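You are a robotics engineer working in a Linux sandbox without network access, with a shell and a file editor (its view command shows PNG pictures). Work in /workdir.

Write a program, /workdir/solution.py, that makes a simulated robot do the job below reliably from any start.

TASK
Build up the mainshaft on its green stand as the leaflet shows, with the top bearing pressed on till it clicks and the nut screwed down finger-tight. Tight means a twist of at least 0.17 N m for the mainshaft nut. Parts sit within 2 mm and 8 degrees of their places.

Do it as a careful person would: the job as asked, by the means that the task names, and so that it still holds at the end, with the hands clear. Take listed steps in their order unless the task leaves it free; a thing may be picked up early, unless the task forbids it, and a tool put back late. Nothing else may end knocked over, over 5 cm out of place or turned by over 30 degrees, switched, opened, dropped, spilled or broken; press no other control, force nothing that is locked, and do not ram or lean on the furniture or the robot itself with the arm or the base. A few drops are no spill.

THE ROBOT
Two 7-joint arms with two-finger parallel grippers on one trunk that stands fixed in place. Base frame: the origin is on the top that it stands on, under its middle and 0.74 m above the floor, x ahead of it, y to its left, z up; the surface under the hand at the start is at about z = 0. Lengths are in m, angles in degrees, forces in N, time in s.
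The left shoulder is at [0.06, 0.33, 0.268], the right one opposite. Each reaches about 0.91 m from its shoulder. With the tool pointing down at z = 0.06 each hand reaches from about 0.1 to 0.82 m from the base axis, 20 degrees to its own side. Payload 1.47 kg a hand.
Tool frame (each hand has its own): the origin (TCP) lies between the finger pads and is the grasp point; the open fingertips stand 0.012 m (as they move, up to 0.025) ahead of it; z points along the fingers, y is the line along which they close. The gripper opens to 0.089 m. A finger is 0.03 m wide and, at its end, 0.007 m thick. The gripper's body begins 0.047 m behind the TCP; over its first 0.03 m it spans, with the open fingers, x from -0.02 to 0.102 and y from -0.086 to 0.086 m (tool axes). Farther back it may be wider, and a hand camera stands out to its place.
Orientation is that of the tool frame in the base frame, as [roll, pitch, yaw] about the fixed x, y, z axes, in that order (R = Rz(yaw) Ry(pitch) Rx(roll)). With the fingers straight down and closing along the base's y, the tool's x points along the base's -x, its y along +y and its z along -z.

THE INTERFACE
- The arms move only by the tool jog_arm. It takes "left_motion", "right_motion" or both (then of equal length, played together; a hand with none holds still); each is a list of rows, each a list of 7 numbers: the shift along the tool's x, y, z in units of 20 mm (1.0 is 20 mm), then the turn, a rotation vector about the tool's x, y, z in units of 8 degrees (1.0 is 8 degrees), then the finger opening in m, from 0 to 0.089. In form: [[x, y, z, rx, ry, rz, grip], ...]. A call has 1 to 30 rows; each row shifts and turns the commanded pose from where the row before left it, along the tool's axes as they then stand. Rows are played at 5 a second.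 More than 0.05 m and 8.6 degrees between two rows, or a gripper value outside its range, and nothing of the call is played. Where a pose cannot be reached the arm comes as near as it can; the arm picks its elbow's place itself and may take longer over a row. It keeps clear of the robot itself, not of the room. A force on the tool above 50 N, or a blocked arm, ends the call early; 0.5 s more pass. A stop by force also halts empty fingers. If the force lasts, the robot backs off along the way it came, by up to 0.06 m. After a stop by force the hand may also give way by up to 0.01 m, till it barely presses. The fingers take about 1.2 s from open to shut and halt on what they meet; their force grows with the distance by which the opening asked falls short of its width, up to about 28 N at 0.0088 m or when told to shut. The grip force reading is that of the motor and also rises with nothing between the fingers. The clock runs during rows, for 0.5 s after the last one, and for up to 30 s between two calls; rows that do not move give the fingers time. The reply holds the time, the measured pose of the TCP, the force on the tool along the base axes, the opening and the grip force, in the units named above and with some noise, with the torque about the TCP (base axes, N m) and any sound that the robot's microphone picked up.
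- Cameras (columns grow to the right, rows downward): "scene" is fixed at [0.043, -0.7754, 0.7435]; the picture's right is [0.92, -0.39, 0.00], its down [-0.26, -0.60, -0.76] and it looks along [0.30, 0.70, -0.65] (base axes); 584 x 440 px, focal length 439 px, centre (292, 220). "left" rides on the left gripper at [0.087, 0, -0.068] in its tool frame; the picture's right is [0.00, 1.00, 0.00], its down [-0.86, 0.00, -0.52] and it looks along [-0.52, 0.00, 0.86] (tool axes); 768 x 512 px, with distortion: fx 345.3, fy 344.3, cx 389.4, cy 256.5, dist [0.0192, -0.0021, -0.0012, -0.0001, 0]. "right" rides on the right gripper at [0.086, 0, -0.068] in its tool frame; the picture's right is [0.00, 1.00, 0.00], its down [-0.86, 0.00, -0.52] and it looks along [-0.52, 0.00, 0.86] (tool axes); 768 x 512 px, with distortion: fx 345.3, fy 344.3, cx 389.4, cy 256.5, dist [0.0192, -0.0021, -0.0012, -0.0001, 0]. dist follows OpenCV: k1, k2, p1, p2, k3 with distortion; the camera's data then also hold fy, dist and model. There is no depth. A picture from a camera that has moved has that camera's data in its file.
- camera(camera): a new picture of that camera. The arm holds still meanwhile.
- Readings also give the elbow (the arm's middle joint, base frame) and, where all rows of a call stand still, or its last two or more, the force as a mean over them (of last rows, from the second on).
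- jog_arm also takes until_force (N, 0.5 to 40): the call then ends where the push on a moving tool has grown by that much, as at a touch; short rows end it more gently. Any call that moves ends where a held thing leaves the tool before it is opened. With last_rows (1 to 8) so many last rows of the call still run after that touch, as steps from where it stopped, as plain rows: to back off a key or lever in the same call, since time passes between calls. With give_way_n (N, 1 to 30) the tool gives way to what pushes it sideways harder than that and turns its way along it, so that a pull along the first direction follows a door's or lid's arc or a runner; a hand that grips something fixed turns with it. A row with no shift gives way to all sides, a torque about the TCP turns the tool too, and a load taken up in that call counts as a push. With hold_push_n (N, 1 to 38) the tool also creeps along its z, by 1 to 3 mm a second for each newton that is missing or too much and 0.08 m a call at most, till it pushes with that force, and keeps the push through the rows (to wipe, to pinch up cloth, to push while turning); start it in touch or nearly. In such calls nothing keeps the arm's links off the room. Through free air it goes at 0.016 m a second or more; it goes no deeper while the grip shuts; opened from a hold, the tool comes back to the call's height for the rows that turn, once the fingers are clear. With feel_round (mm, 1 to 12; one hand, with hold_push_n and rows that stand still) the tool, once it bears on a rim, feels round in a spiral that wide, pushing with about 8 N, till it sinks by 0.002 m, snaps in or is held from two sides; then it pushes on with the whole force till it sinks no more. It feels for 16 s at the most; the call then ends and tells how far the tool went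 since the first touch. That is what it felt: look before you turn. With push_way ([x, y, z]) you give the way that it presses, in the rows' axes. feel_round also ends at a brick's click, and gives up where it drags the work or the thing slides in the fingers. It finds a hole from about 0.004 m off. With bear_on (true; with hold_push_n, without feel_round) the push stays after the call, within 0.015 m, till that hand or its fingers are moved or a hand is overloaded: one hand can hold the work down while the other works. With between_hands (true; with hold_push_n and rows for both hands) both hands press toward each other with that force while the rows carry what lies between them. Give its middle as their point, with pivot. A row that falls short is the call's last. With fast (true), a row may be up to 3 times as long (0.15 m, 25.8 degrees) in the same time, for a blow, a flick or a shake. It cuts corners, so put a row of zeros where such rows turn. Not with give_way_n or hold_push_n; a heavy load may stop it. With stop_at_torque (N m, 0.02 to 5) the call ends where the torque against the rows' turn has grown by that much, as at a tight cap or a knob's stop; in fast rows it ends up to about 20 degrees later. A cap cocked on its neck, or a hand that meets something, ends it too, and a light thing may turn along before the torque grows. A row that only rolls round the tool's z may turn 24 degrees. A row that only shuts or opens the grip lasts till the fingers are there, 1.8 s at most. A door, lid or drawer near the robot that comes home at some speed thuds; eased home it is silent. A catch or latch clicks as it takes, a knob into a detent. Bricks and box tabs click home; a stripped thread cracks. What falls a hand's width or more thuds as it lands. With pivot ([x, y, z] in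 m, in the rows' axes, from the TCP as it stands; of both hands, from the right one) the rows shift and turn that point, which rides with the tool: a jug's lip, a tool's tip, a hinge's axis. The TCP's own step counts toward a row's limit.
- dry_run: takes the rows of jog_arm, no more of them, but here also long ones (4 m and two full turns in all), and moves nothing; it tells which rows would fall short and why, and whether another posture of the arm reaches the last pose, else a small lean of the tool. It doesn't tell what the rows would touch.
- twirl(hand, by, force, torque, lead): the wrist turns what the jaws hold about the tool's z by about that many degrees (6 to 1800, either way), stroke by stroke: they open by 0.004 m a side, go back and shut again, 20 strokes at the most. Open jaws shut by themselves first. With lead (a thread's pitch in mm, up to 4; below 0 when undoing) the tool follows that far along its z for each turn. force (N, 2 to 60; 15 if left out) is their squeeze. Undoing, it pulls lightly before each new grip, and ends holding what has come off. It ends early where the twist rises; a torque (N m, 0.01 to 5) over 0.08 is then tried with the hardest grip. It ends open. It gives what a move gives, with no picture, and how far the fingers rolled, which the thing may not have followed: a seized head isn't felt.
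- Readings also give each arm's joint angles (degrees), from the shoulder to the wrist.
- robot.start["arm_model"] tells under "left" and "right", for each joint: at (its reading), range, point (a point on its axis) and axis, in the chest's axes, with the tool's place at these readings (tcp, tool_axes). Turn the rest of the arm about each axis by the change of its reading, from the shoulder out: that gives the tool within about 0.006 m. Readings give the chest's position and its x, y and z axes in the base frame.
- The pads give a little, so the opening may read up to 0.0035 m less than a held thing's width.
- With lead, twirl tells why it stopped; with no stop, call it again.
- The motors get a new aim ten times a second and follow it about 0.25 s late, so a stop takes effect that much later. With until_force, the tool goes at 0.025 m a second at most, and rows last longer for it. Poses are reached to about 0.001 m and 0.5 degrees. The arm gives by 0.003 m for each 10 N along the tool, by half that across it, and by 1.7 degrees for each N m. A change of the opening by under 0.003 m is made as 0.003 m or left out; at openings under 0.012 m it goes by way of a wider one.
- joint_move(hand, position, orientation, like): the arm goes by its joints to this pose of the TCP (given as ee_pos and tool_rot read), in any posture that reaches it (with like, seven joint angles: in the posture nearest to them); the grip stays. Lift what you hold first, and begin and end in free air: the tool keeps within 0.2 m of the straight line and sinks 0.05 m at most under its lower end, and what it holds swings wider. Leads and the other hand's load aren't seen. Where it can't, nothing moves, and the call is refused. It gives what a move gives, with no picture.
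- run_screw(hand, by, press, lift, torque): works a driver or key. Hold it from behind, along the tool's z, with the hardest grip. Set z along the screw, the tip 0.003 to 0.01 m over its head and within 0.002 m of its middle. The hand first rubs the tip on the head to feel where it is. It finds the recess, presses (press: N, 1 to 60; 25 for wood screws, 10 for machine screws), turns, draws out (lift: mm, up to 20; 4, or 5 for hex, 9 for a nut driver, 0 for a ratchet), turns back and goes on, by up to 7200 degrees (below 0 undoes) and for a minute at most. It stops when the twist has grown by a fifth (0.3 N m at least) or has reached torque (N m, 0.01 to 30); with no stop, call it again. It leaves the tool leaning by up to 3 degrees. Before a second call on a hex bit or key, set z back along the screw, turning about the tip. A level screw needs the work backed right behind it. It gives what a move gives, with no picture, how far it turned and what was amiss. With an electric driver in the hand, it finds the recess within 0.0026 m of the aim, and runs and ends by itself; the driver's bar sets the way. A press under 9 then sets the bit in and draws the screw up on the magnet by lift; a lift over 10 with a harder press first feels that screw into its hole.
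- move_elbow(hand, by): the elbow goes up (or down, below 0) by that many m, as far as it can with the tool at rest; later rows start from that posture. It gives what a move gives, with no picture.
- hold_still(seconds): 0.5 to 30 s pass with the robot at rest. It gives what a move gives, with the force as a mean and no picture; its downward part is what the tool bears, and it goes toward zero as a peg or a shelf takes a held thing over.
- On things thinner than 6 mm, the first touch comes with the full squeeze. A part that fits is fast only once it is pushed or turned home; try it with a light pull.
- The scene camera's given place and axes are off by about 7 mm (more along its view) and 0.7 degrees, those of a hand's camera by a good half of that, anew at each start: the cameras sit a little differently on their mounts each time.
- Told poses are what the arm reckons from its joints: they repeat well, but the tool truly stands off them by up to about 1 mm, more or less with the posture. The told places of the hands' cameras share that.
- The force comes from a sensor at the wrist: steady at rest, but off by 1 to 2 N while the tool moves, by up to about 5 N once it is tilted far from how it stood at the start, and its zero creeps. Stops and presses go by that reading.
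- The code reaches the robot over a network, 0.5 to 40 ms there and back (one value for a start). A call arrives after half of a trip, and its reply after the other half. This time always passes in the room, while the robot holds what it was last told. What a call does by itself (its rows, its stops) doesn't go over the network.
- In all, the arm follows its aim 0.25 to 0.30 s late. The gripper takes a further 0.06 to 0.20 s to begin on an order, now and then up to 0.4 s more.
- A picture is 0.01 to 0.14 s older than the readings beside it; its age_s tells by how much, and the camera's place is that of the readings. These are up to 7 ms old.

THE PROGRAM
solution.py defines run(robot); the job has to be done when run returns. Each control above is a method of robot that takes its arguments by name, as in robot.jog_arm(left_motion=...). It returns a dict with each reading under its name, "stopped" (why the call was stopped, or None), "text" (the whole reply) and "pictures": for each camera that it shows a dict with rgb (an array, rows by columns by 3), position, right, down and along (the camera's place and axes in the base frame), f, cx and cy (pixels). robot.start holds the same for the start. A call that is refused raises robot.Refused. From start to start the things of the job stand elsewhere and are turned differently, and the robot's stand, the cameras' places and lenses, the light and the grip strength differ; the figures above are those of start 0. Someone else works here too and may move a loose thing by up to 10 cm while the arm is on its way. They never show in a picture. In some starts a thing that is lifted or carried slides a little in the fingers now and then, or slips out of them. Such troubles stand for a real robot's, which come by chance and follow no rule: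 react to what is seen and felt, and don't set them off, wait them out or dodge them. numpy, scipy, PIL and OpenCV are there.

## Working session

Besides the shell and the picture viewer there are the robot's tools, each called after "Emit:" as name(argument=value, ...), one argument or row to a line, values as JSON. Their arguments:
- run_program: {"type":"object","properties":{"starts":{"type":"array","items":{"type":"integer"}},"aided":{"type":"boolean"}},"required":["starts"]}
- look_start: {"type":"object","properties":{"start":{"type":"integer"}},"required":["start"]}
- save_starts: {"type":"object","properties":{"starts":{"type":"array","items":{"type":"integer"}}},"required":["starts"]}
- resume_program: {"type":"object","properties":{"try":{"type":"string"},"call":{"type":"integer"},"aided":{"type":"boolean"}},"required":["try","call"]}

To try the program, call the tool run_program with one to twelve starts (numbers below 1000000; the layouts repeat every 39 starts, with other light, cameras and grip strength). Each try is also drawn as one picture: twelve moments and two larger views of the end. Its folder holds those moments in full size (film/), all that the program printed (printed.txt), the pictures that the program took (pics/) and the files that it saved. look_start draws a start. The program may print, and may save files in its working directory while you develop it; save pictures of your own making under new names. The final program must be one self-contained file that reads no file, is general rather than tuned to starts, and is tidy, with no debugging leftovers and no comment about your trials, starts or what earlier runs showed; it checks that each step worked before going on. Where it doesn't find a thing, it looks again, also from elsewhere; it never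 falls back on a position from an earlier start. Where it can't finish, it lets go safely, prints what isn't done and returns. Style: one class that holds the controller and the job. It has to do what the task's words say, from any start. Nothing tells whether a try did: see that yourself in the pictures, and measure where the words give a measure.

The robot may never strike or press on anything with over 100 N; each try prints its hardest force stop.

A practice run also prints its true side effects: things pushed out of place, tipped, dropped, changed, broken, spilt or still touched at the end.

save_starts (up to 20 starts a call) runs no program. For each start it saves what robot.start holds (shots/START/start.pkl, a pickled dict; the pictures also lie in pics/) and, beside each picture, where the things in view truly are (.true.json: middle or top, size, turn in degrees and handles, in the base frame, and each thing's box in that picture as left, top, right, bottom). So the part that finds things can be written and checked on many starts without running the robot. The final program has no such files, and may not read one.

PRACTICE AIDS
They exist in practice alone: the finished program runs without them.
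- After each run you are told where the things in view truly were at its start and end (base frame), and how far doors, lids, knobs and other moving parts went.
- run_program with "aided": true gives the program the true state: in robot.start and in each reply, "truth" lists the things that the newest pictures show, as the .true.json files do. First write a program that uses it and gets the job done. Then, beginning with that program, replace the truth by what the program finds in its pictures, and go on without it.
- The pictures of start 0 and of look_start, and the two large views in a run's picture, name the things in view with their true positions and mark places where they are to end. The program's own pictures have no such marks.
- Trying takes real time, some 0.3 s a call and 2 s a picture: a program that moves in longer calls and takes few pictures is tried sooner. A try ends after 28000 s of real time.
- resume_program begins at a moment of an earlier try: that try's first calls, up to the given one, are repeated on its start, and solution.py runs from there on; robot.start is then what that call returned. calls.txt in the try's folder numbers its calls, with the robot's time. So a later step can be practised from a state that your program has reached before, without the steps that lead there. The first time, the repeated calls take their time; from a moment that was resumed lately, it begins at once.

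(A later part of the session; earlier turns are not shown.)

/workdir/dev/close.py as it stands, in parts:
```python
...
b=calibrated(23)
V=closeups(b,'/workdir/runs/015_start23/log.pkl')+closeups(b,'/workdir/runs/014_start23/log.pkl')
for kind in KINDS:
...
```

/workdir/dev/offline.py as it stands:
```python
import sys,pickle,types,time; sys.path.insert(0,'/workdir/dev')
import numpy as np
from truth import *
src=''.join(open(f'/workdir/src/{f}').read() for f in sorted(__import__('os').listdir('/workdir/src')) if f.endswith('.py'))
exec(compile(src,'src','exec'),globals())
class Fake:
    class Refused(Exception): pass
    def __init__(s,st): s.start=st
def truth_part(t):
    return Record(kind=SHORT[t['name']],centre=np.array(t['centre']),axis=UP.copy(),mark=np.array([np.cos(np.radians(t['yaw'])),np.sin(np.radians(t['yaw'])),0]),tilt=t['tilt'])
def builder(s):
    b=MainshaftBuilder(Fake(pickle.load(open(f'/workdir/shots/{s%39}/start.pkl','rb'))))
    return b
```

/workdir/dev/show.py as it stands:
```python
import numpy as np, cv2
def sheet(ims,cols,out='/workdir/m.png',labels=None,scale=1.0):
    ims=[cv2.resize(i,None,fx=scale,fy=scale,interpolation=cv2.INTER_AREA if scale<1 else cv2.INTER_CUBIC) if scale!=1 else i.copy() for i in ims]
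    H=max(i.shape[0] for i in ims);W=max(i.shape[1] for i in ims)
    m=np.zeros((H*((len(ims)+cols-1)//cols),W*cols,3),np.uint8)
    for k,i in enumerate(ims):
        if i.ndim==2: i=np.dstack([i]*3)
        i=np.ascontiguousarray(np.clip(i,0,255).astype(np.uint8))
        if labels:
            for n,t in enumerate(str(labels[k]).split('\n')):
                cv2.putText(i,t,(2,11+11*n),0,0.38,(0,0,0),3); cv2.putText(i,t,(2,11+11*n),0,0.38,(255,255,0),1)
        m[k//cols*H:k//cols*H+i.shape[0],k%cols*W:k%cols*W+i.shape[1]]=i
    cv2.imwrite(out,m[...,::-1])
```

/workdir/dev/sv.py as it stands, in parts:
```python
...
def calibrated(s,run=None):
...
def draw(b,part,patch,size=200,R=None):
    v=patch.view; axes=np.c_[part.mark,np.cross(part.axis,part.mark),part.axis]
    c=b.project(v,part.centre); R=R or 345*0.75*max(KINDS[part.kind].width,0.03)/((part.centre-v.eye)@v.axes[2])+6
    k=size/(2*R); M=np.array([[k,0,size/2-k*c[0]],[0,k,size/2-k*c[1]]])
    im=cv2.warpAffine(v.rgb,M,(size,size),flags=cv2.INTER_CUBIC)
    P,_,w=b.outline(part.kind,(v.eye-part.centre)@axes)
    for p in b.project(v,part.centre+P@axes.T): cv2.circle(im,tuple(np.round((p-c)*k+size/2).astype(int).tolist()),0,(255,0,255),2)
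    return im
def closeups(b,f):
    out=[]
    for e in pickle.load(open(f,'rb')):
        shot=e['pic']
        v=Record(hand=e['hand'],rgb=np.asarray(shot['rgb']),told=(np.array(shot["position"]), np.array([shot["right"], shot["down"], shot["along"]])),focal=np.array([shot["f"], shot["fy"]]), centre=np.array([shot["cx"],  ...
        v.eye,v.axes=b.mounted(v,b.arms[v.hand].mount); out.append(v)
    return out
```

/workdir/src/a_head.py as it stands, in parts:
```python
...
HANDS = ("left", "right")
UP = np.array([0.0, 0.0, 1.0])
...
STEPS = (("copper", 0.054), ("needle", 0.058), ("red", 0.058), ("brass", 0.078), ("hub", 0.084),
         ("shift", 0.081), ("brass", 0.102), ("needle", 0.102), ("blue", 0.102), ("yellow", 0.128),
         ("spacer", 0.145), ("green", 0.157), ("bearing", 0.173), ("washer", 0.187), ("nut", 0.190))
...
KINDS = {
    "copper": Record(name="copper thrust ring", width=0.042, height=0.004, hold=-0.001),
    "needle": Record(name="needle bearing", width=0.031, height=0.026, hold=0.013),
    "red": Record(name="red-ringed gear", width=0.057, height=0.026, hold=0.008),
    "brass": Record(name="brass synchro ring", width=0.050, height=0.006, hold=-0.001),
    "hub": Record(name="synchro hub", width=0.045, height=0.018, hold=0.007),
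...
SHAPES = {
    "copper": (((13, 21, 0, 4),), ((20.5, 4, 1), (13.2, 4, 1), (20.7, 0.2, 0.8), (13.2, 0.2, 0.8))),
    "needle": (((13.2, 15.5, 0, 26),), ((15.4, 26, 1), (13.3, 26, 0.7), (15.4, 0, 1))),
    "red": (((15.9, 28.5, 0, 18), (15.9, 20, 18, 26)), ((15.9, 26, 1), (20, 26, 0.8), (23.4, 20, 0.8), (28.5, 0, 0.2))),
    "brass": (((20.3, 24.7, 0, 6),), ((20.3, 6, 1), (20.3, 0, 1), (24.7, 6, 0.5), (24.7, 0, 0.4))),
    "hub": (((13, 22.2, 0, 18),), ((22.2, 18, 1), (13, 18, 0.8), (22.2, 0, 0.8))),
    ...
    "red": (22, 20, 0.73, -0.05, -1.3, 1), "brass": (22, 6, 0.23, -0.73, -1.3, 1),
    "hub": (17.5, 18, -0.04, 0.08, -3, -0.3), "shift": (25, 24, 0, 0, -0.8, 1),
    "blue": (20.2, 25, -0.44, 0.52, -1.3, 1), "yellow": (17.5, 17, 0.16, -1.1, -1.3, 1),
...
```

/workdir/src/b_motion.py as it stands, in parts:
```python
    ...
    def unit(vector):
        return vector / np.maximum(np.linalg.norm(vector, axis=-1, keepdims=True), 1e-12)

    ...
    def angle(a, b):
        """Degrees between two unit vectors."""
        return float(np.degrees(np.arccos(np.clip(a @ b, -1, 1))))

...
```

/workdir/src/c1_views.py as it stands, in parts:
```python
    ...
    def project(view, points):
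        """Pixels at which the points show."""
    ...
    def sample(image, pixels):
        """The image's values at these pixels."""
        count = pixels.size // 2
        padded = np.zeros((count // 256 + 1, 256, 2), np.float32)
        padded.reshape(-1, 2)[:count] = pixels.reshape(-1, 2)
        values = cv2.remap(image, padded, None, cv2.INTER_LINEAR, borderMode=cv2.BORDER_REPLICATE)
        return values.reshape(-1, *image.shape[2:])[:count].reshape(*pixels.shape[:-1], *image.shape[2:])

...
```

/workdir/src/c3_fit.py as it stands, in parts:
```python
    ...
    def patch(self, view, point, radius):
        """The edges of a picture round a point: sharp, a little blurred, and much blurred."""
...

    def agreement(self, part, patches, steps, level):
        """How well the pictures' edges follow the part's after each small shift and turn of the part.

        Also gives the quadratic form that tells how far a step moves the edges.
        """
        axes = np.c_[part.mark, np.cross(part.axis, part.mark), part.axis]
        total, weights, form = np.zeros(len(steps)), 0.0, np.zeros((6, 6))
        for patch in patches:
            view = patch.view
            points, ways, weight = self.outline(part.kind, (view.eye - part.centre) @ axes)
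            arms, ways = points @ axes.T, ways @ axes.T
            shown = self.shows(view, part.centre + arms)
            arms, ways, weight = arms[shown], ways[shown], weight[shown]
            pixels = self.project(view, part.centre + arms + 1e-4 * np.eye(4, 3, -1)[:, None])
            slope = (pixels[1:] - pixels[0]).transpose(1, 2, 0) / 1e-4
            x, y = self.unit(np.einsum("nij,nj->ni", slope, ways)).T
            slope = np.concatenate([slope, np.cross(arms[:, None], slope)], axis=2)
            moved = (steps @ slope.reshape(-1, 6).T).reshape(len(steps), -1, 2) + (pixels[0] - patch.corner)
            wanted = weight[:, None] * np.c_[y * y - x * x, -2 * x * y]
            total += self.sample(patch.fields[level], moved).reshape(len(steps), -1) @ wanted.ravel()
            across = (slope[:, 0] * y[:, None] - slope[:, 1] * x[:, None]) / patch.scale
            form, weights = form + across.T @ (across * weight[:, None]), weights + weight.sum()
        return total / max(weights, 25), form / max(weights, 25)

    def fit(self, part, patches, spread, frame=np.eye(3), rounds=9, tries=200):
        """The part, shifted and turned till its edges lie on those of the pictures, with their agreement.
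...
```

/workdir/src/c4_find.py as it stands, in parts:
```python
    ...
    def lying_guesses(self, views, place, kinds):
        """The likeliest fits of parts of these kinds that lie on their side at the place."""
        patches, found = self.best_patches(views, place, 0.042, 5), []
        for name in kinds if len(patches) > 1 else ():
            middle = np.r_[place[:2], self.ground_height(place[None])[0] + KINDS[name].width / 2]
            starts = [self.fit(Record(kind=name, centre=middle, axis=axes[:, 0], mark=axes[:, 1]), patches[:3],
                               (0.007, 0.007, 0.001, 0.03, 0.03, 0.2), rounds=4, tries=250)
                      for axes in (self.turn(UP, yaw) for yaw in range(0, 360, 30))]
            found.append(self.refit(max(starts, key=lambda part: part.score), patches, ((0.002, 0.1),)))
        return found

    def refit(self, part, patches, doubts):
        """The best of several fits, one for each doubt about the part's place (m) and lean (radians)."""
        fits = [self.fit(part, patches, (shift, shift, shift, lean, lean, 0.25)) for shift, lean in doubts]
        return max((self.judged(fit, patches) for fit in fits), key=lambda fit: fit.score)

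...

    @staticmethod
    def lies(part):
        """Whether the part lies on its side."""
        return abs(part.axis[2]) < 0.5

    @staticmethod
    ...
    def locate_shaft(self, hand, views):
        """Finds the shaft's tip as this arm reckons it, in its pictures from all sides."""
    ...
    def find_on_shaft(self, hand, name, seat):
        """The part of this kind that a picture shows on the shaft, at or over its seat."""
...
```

View /workdir/m.png

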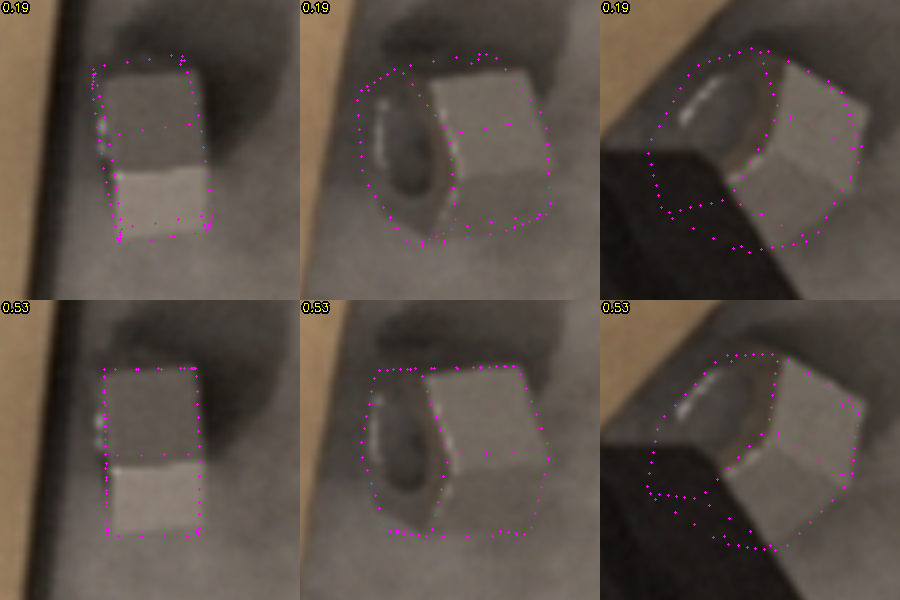

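```bash
cd /workdir; python - <<'EOF'
p='src/c4_find.py'; s=open(p).read()
s=s.replace("""                               (0.007, 0.007, 0.001, 0.03, 0.03, 0.2), rounds=4, tries=250)""","""                               (0.006, 0.006, 0.001, 0.4, 0.03, 0.2), axes, rounds=4, tries=300)""")
s=s.replace("""        fits = [self.fit(part, patches, (shift, shift, shift, lean, lean, 0.25)) for shift, lean in doubts]
""","""        fits = [self.fit(part, patches, (shift, shift, shift, lean, lean, 0.25), self.axes_of(part))
                for shift, lean in doubts]
""")
open(p,'w').write(s)
p='src/c3_fit.py'; s=open(p).read()
s=s.replace("""        axes = np.c_[part.mark, np.cross(part.axis, part.mark), part.axis]
        total, weights""","""        axes = self.axes_of(part)
        total, weights""")
s=s.replace("""    def agreement(self""","""    @staticmethod
    def axes_of(part):
        return np.c_[part.mark, np.cross(part.axis, part.mark), part.axis]

    def agreement(self""")
open(p,'w').write(s)
EOF
(python dev/ident.py 11 17 | grep -v tip > /tmp/o0.txt &)
cat > /tmp/a.py <<'EOF'
import sys,os; os.environ['OMP_NUM_THREADS']=os.environ['OPENBLAS_NUM_THREADS']='1'; sys.path.insert(0,'/workdir/dev')
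from sv import *
from show import sheet
np.set_printoptions(suppress=True,precision=1,linewidth=220)
b=calibrated(23)
for h in HANDS:
    C=[v for v in b.views if v.hand==h and v.tag=='circle']
    if C: b.locate_shaft(h,C)
V=[v for v in closeups(b,'/workdir/runs/015_start23/log.pkl') if v.e['tag'].startswith('placed')]
ims=[];labs=[]
b.report_fit=lambda tag,fit,patch:(ims.append(draw(b,fit,patch,200)),labs.append('%s %.2f'%(fit.kind,fit.score)))
for v,(name,seat) in zip(V,STEPS):
    b.picture=lambda h:v
    f=b.find_on_shaft(v.hand,name,seat)
    print(name,v.hand,(v.eye-np.r_[b.stand,0])*1000,'%.1f'%((f.centre[2]-KINDS[name].height/2-seat)*1000),'%.0fd %.2f'%(b.angle(f.axis,UP),f.score),' '.join('%.0f:%.2f'%((g.centre[2]-KINDS[name].height/2-seat)*1000,g.score) for g in b.dbg if g.score>0.25))
sheet(ims,5,labels=labs)
EOF
python /tmp/a.py; sleep 30; cat /tmp/o0.txt
```

```text
tip left [280.  -49.9 198.1] [np.float64(0.46), np.float64(0.46), np.float64(0.46), np.float64(0.46)]
tip right [280.  -49.9 197.3] [np.float64(0.47), np.float64(0.47), np.float64(0.47), np.float64(0.47)]
copper right [ 46.7  75.5 311.4] -0.5 3d 0.83 -0:0.83 1:0.83 3:0.81
needle left [ 47.6 -75.3 308.5] 1.2 1d 0.63 1:0.63 2:0.65 2:0.64 24:0.28 29:0.25 32:0.25
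red left [ 47.5 -75.6 309.1] 0.7 2d 0.78 1:0.78 1:0.77
brass left [ 48.4 -75.2 308.6] -0.5 2d 0.72 -1:0.72 2:0.68 4:0.65
hub left [ 83.6 -31.8 309.1] 0.9 3d 0.38 1:0.38 2:0.39
shift left [ 55.4 -89.1 282.8] -3.9 2d 0.58 -4:0.58 -2:0.58 13:0.31 18:0.29 20:0.26
brass right [ 46.9  75.  311. ] 0.1 1d 0.60 0:0.60 2:0.60 3:0.57
needle right [ 55.3  88.5 285.5] 0.1 3d 0.58 0:0.58 -1:0.54 3:0.56
blue right [ 81.   64.3 285.1] 2.4 2d 0.86 2:0.86 2:0.84 3:0.76
yellow left [ 48.6 -74.7 308.5] 1.2 1d 0.89 1:0.89 1:0.90
spacer left [ 48.4 -75.1 309.2] -0.2 2d 0.79 -0:0.79 -0:0.78 4:0.42
green left [ 13.7 -86.7 307.8] 1.4 1d 0.79 1:0.79 1:0.81
bearing right [ 47.8  76.4 291.5] 2.0 1d 0.82 2:0.82 2:0.83 5:0.36
washer left [ 48.1 -76.5 308. ] 1.3 1d 0.65 1:0.65 3:0.63
nut left [-56.9 -67.9 308.2] 1.0 0d 0.60 1:0.60 1:0.59
```

View /workdir/m.png

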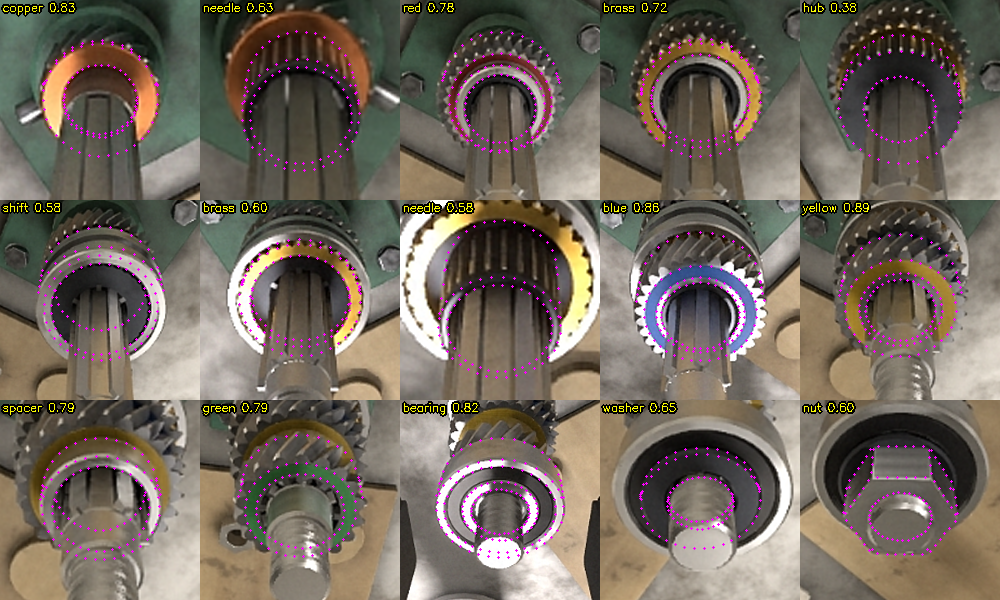

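```bash
cd /workdir; cat /tmp/o0.txt; cat > /tmp/a.py <<'EOF'
import sys,os; sys.path.insert(0,'/workdir/dev')
from sv import *
from show import sheet
np.set_printoptions(suppress=True,precision=1,linewidth=220)
b=calibrated(23)
V=[v for v in closeups(b,'/workdir/runs/015_start23/log.pkl')+closeups(b,'/workdir/runs/014_start23/log.pkl') if 'shift' in v.e['tag']]
ims=[];labs=[]
for v in V:
    t=[t for t in v.e['truth'] if 'shift' in t['name']][0]; print(v.e['tag'],t)
    p=truth_part(t); P=b.patch(v,p.centre,0.05); ims.append(draw(b,p,P,330)); labs.append(v.e['tag'])
sheet(ims,4,labels=labs)
EOF
python /tmp/a.py; grep -n "shift" start0/pics/*.json | head; ls start0 start0/pics
```

```text
sight shift {'name': 'grooved shift sleeve', 'centre': [0.044, 0.16, 0.012], 'size': [0.06, 0.06, 0.024], 'yaw': 107.0, 'tilt': 0, 'foot_top_z': [0.0, 0.024]}
sight shift {'name': 'grooved shift sleeve', 'centre': [0.044, 0.16, 0.012], 'size': [0.06, 0.06, 0.024], 'yaw': 107.0, 'tilt': 0, 'foot_top_z': [0.0, 0.024]}
held shift {'name': 'grooved shift sleeve', 'centre': [0.28, -0.05, 0.262], 'size': [0.06, 0.06, 0.024], 'yaw': 122.0, 'tilt': 0, 'foot_top_z': [0.25, 0.274]}
placed shift {'name': 'grooved shift sleeve', 'centre': [0.279, -0.05, 0.093], 'size': [0.06, 0.06, 0.024], 'yaw': 122.0, 'tilt': 0, 'foot_top_z': [0.081, 0.105]}
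hover shift {'name': 'grooved shift sleeve', 'centre': [0.044, 0.16, 0.012], 'size': [0.06, 0.06, 0.024], 'yaw': 107.0, 'tilt': 0, 'foot_top_z': [0.0, 0.024]}
held shift {'name': 'grooved shift sleeve', 'centre': [0.28, -0.049, 0.228], 'size': [0.06, 0.06, 0.024], 'yaw': 2.0, 'tilt': 0, 'foot_top_z': [0.216, 0.24]}
placed shift {'name': 'grooved shift sleeve', 'centre': [0.28, -0.05, 0.093], 'size': [0.06, 0.06, 0.024], 'yaw': 3.0, 'tilt': 0, 'foot_top_z': [0.081, 0.105]}
start0:
pics

start0/pics:
000_left.json
000_left.png
000_right.json
000_right.png
000_scene.json
000_scene.png
```

View /workdir/m.png

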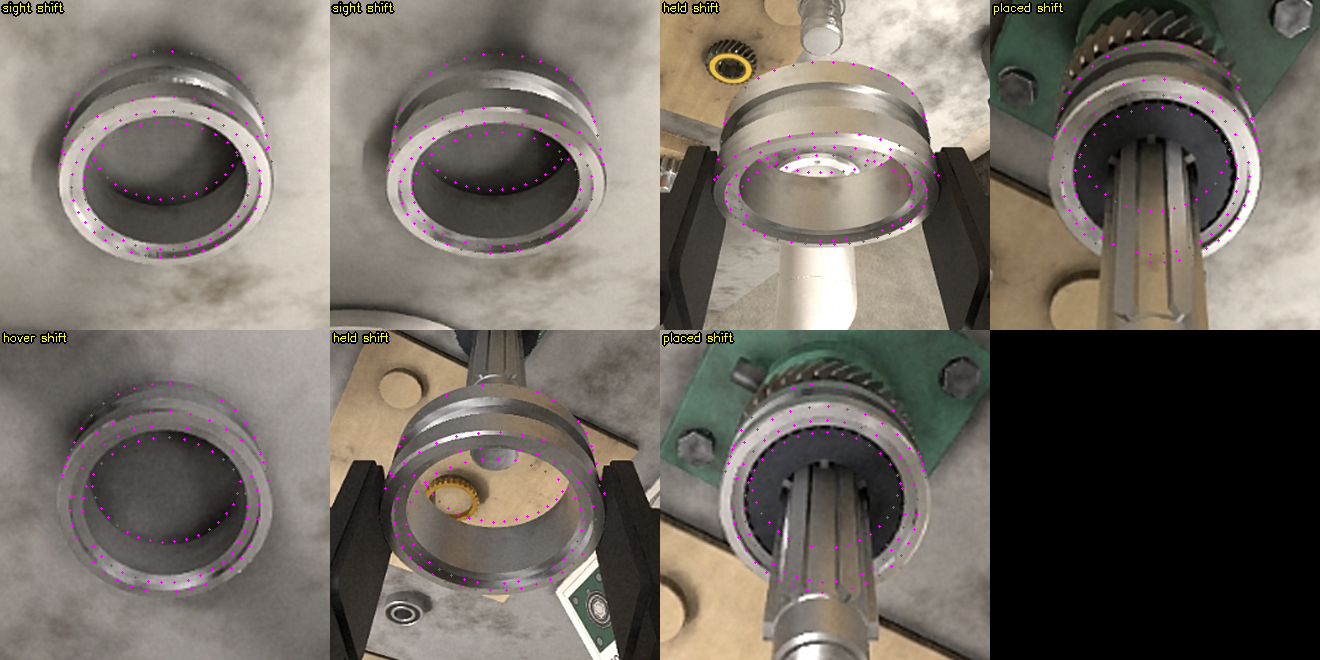

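```bash
cd /workdir; cat /tmp/o0.txt; sed -i 's/"shift": (((22.9, 29.8, 0, 24),), .*/"shift": (((22.7, 29.8, 0, 24),), ((22.6, 24, 1), (27.8, 24, 0.4), (29.3, 22.5, 0.5), (29.6, 0.3, 0.6), (22.8, 0, 0.8))),/; s/"copper": (((13, 21, 0, 4),), .*/"copper": (((13, 21, 0, 4),), ((20.4, 4, 1), (13.1, 4, 1), (20.6, 0.2, 0.8), (13.1, 0.2, 0.8))),/' src/a_head.py; python dev/close.py
```

```text
11 [280.   0.] 15 ['shift/shift [-0.6  0.1 -3.8] 0/0 0.69'] clutter 638 bare 136 21
17 [280.   0.] 15 ['hub/hub [ 0.3 -1.   0. ] 0/0 0.49'] clutter 703 bare 138 31
copper s 1.9/1.0 1.4 1d 0.85 | s 1.8/0.2 1.4 1d 0.85 | h 1.8/0.5 0.6 1d 0.79 | h 0.7/0.4 0.2 -0d 0.79
needle s -0.1/0.5 0.7 1d 0.89 | s -0.1/0.4 0.5 0d 0.85 | h 1.2/0.1 0.8 1d 0.77 | s 2.6/0.9 0.6 1d 0.76! | s 1.6/0.3 0.0 1d 0.78 | h 2.9/0.1 0.5 1d 0.77 | h 0.2/0.1 0.5 0d 0.79
red s -0.3/0.2 0.9 2d 0.82 | s -0.7/0.8 1.4 1d 0.79 | h -0.1/0.4 0.8 0d 0.67! | h -0.7/0.3 0.5 1d 0.73
brass s -1.2/0.4 0.5 0d 0.88 | s -0.9/0.2 0.4 0d 0.87 | h -1.1/0.2 0.6 0d 0.79 | s 0.6/0.2 0.7 1d 0.88 | s -0.5/0.2 0.9 0d 0.88 | h -0.2/0.2 0.7 -0d 0.81 | h -1.1/0.3 0.4 0d 0.83 | h -0.2/0.3 0.3 1d 0.73
hub s -1.8/0.5 0.4 2d 0.53 | s -1.5/1.0 0.4 2d 0.61! | h -0.2/0.2 0.5 1d 0.70 | h -0.8/0.2 0.7 1d 0.58
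shift s 0.1/0.3 1.4 1d 0.73 | s -0.2/0.2 2.2 1d 0.67 | h -0.3/1.0 1.4 4d 0.45!! | h 0.4/1.4 1.6 5d 0.49!!
blue s 0.9/0.4 1.3 0d 1.02 | s 1.6/0.2 1.2 0d 1.03 | h 0.2/0.3 0.3 1d 0.95
yellow s -0.4/0.3 0.5 1d 1.03 | s -1.5/2.0 8.9 6d 0.32!!!!! | s 0.3/0.3 0.8 1d 1.02 | s -0.1/0.3 1.2 1d 0.99 | s -0.2/0.4 1.2 0d 1.00 | h -0.2/0.2 0.2 0d 0.98
spacer s 0.8/0.5 0.5 1d 0.96 | s 0.0/0.2 0.6 0d 0.93 | h 0.7/0.4 0.4 1d 0.70
green s 0.2/0.5 0.6 1d 1.07 | s -0.1/0.3 0.9 0d 1.06 | h -0.6/0.4 0.6 0d 0.95
bearing s 0.8/0.4 1.2 1d 1.06 | s 0.7/0.2 1.4 1d 1.00 | h 0.2/0.2 0.5 1d 0.79
washer s -0.1/0.5 0.7 2d 0.86 | s -0.1/0.2 1.2 1d 0.80 | h 0.3/1.0 1.1 1d 0.59
nut s 0.5/0.4 0.5 2d 0.90 | s 0.2/0.2 0.7 1d 0.91 | h 0.8/0.6 0.2 1d 0.56!
```

```bash
cd /workdir; cat > /tmp/a.py <<'EOF'
import sys,os; sys.path.insert(0,'/workdir/dev')
from sv import *
from show import sheet
np.set_printoptions(suppress=True,precision=1,linewidth=220)
b=calibrated(23)
V=[v for v in closeups(b,'/workdir/runs/015_start23/log.pkl')+closeups(b,'/workdir/runs/014_start23/log.pkl') if 'shift' in v.e['tag'] and 'placed' not in v.e['tag']]
ims=[];labs=[]
keep=SHAPES['shift']
for v in V:
    t=[t for t in v.e['truth'] if 'shift' in t['name']][0]
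    SHAPES['shift']=(keep[0],((22.7,24,1),(22.7,0,1)))
    p=truth_part(t); P=b.patch(v,p.centre,0.05); q=b.fit(p,[P],(0.0007,0.0007,0.0002,1e-4,1e-4,1e-4)); print((q.centre-p.centre)*1000,q.score)
    R=np.arange(20,32,0.2); Z=np.arange(-2,27,0.2); M=np.zeros((len(Z),len(R)))
    a=np.radians(np.arange(0,360,4)); 
    for i,z in enumerate(Z):
        pts=q.centre+np.stack([R[:,None]*np.cos(a),R[:,None]*np.sin(a),np.full((len(R),len(a)),z-12)],-1)/1000
        px=b.project(v,pts); d=b.unit(np.roll(px,-1,1)-np.roll(px,1,1)); x,y=d[...,0],d[...,1]
        f=b.sample(P.fields[0],px-P.corner); M[i]=(f[...,0]*(y*y-x*x)-2*f[...,1]*x*y).mean(1)
    pk=(M==ndimage.maximum_filter(M,9))&(M>0.2)
    print(v.e['tag'],sorted([(round(float(M[i,j]),2),round(float(R[j]),1),round(float(Z[i]),1)) for i,j in zip(*np.nonzero(pk))])[::-1][:9])
    ims.append(cv2.resize(np.clip(M[::-1]*300,0,255),None,fx=3,fy=3)); labs.append(v.e['tag'])
EOF
python /tmp/a.py
```

```text
[ 0.8 -1.6 -0.2] 0.7853941187367988
sight shift [(1.04, 22.8, 23.8), (0.82, 28.8, 26.6), (0.66, 26.0, 26.8), (0.62, 29.8, 19.6), (0.62, 28.4, 24.2), (0.61, 28.8, 17.4), (0.59, 27.2, 22.2), (0.56, 26.0, 20.2), (0.52, 24.0, 26.2)]
[ 0.9 -2.5 -0.6] 0.7690257040883177
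sight shift [(1.05, 22.6, 24.0), (0.8, 28.8, 26.8), (0.7, 26.0, 26.8), (0.63, 29.2, 18.6), (0.62, 28.4, 24.8), (0.55, 30.0, 20.2), (0.54, 27.0, 23.0), (0.54, 25.6, 21.2), (0.52, 23.8, 25.6)]
[-0.7  2.7  0.4] 0.3777895475098032
held shift [(0.63, 23.4, 19.0), (0.58, 26.8, 22.0), (0.51, 29.0, 21.0), (0.48, 27.8, 18.6), (0.47, 25.0, 18.2), (0.46, 26.4, 17.6), (0.43, 24.8, 20.0), (0.41, 31.8, 14.6), (0.4, 23.8, 23.4)]
[-1.6 -1.5 -0.3] 0.7061120846787694
hover shift [(1.0, 22.6, 23.8), (0.77, 26.0, 26.8), (0.65, 29.4, 26.0), (0.62, 22.6, 6.8), (0.54, 28.4, 15.0), (0.49, 29.8, 20.8), (0.49, 29.2, 18.2), (0.49, 25.8, 18.6), (0.49, 25.4, 24.6)]
[ 1.2 -2.5  0.4] 0.4612700019774491
held shift [(0.67, 24.0, 17.2), (0.56, 30.4, 20.2), (0.56, 30.2, 18.2), (0.54, 26.8, 21.0), (0.52, 30.8, 11.6), (0.48, 23.4, -0.6), (0.44, 28.8, 16.0), (0.43, 27.8, 22.4), (0.4, 27.6, 14.2)]
```

```bash
cd /workdir; cat > /tmp/a.py <<'EOF'
import sys,os; sys.path.insert(0,'/workdir/dev')
from sv import *
from show import sheet
np.set_printoptions(suppress=True,precision=1,linewidth=220)
b=calibrated(23)
V=[v for v in closeups(b,'/workdir/runs/015_start23/log.pkl')+closeups(b,'/workdir/runs/014_start23/log.pkl') if 'shift' in v.e['tag'] and 'placed' not in v.e['tag']]
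ims=[];labs=[]
keep=SHAPES['shift']
for v in (V[1],V[2],V[4]):
    t=[t for t in v.e['truth'] if 'shift' in t['name']][0]
    SHAPES['shift']=(keep[0],((22.9,21,1),(26,24,1),(22.9,0,1),(29.8,22.5,1),(29.8,15.5,1),(29.8,8.5,1),(29.8,0,1)))
    p=truth_part(t); P=b.patch(v,p.centre,0.05)
    v.rgb=cv2.normalize(v.rgb,None,0,255,cv2.NORM_MINMAX)
    ims.append(draw(b,p,P,660))
sheet(ims,2)
EOF
python /tmp/a.py
```

```text
(no output)
```

View /workdir/m.png

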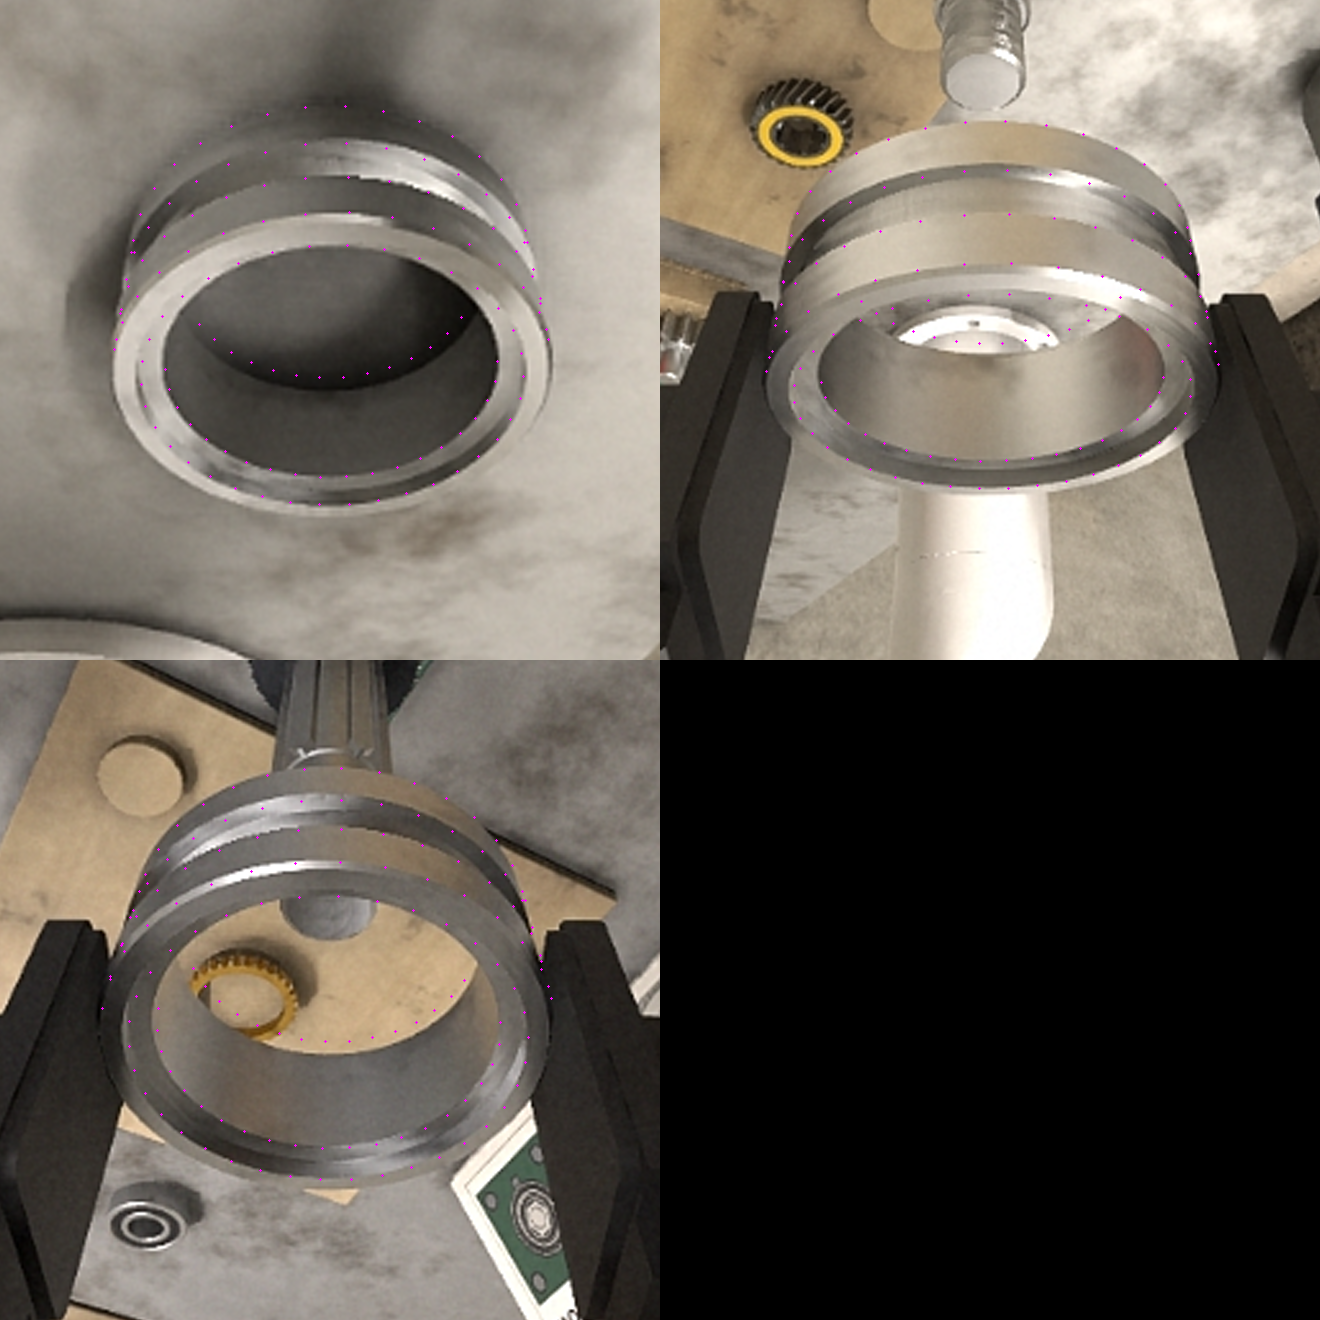

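```bash
cd /workdir; python - <<'EOF'
import re
p='src/a_head.py'; s=open(p).read()
s=re.sub(r'    "shift": \(\(\(22.7.*\n','''    "shift": (((26, 29.7, 0, 24), (22.8, 27, 3, 21)),
              ((26, 24, 1), (22.8, 21, 1), (22.8, 3, 1), (29.5, 23, 0.7), (29.7, 16, 0.8), (29.7, 8, 0.8), (29.7, 0.5, 0.8))),
''',s)
s=s.replace('"shift": (25, 24, 0, 0, -0.8, 1)','"shift": (27.3, 24, 0, 0, -0.8, 1)')
open(p,'w').write(s)
EOF
python dev/close.py | grep shift; python dev/ident.py 23 28 | grep -v tip
```

```text
shift s -1.5/0.3 0.4 1d 0.76 | s -2.2/0.2 0.3 0d 0.80 | h -1.3/0.2 0.4 0d 0.74 | h -0.9/0.2 0.6 1d 0.79
23 [280. -50.] 15 [] clutter 690 bare 69 18
28 [ 230. -250.] 15 ['spacer/spacer [-0.6 -0.8 -4.6] 0/0 0.63', 'needle/needle [ 1.6  0.1 -2. ] 14/0 0.59'] clutter 639 bare 104 17
```

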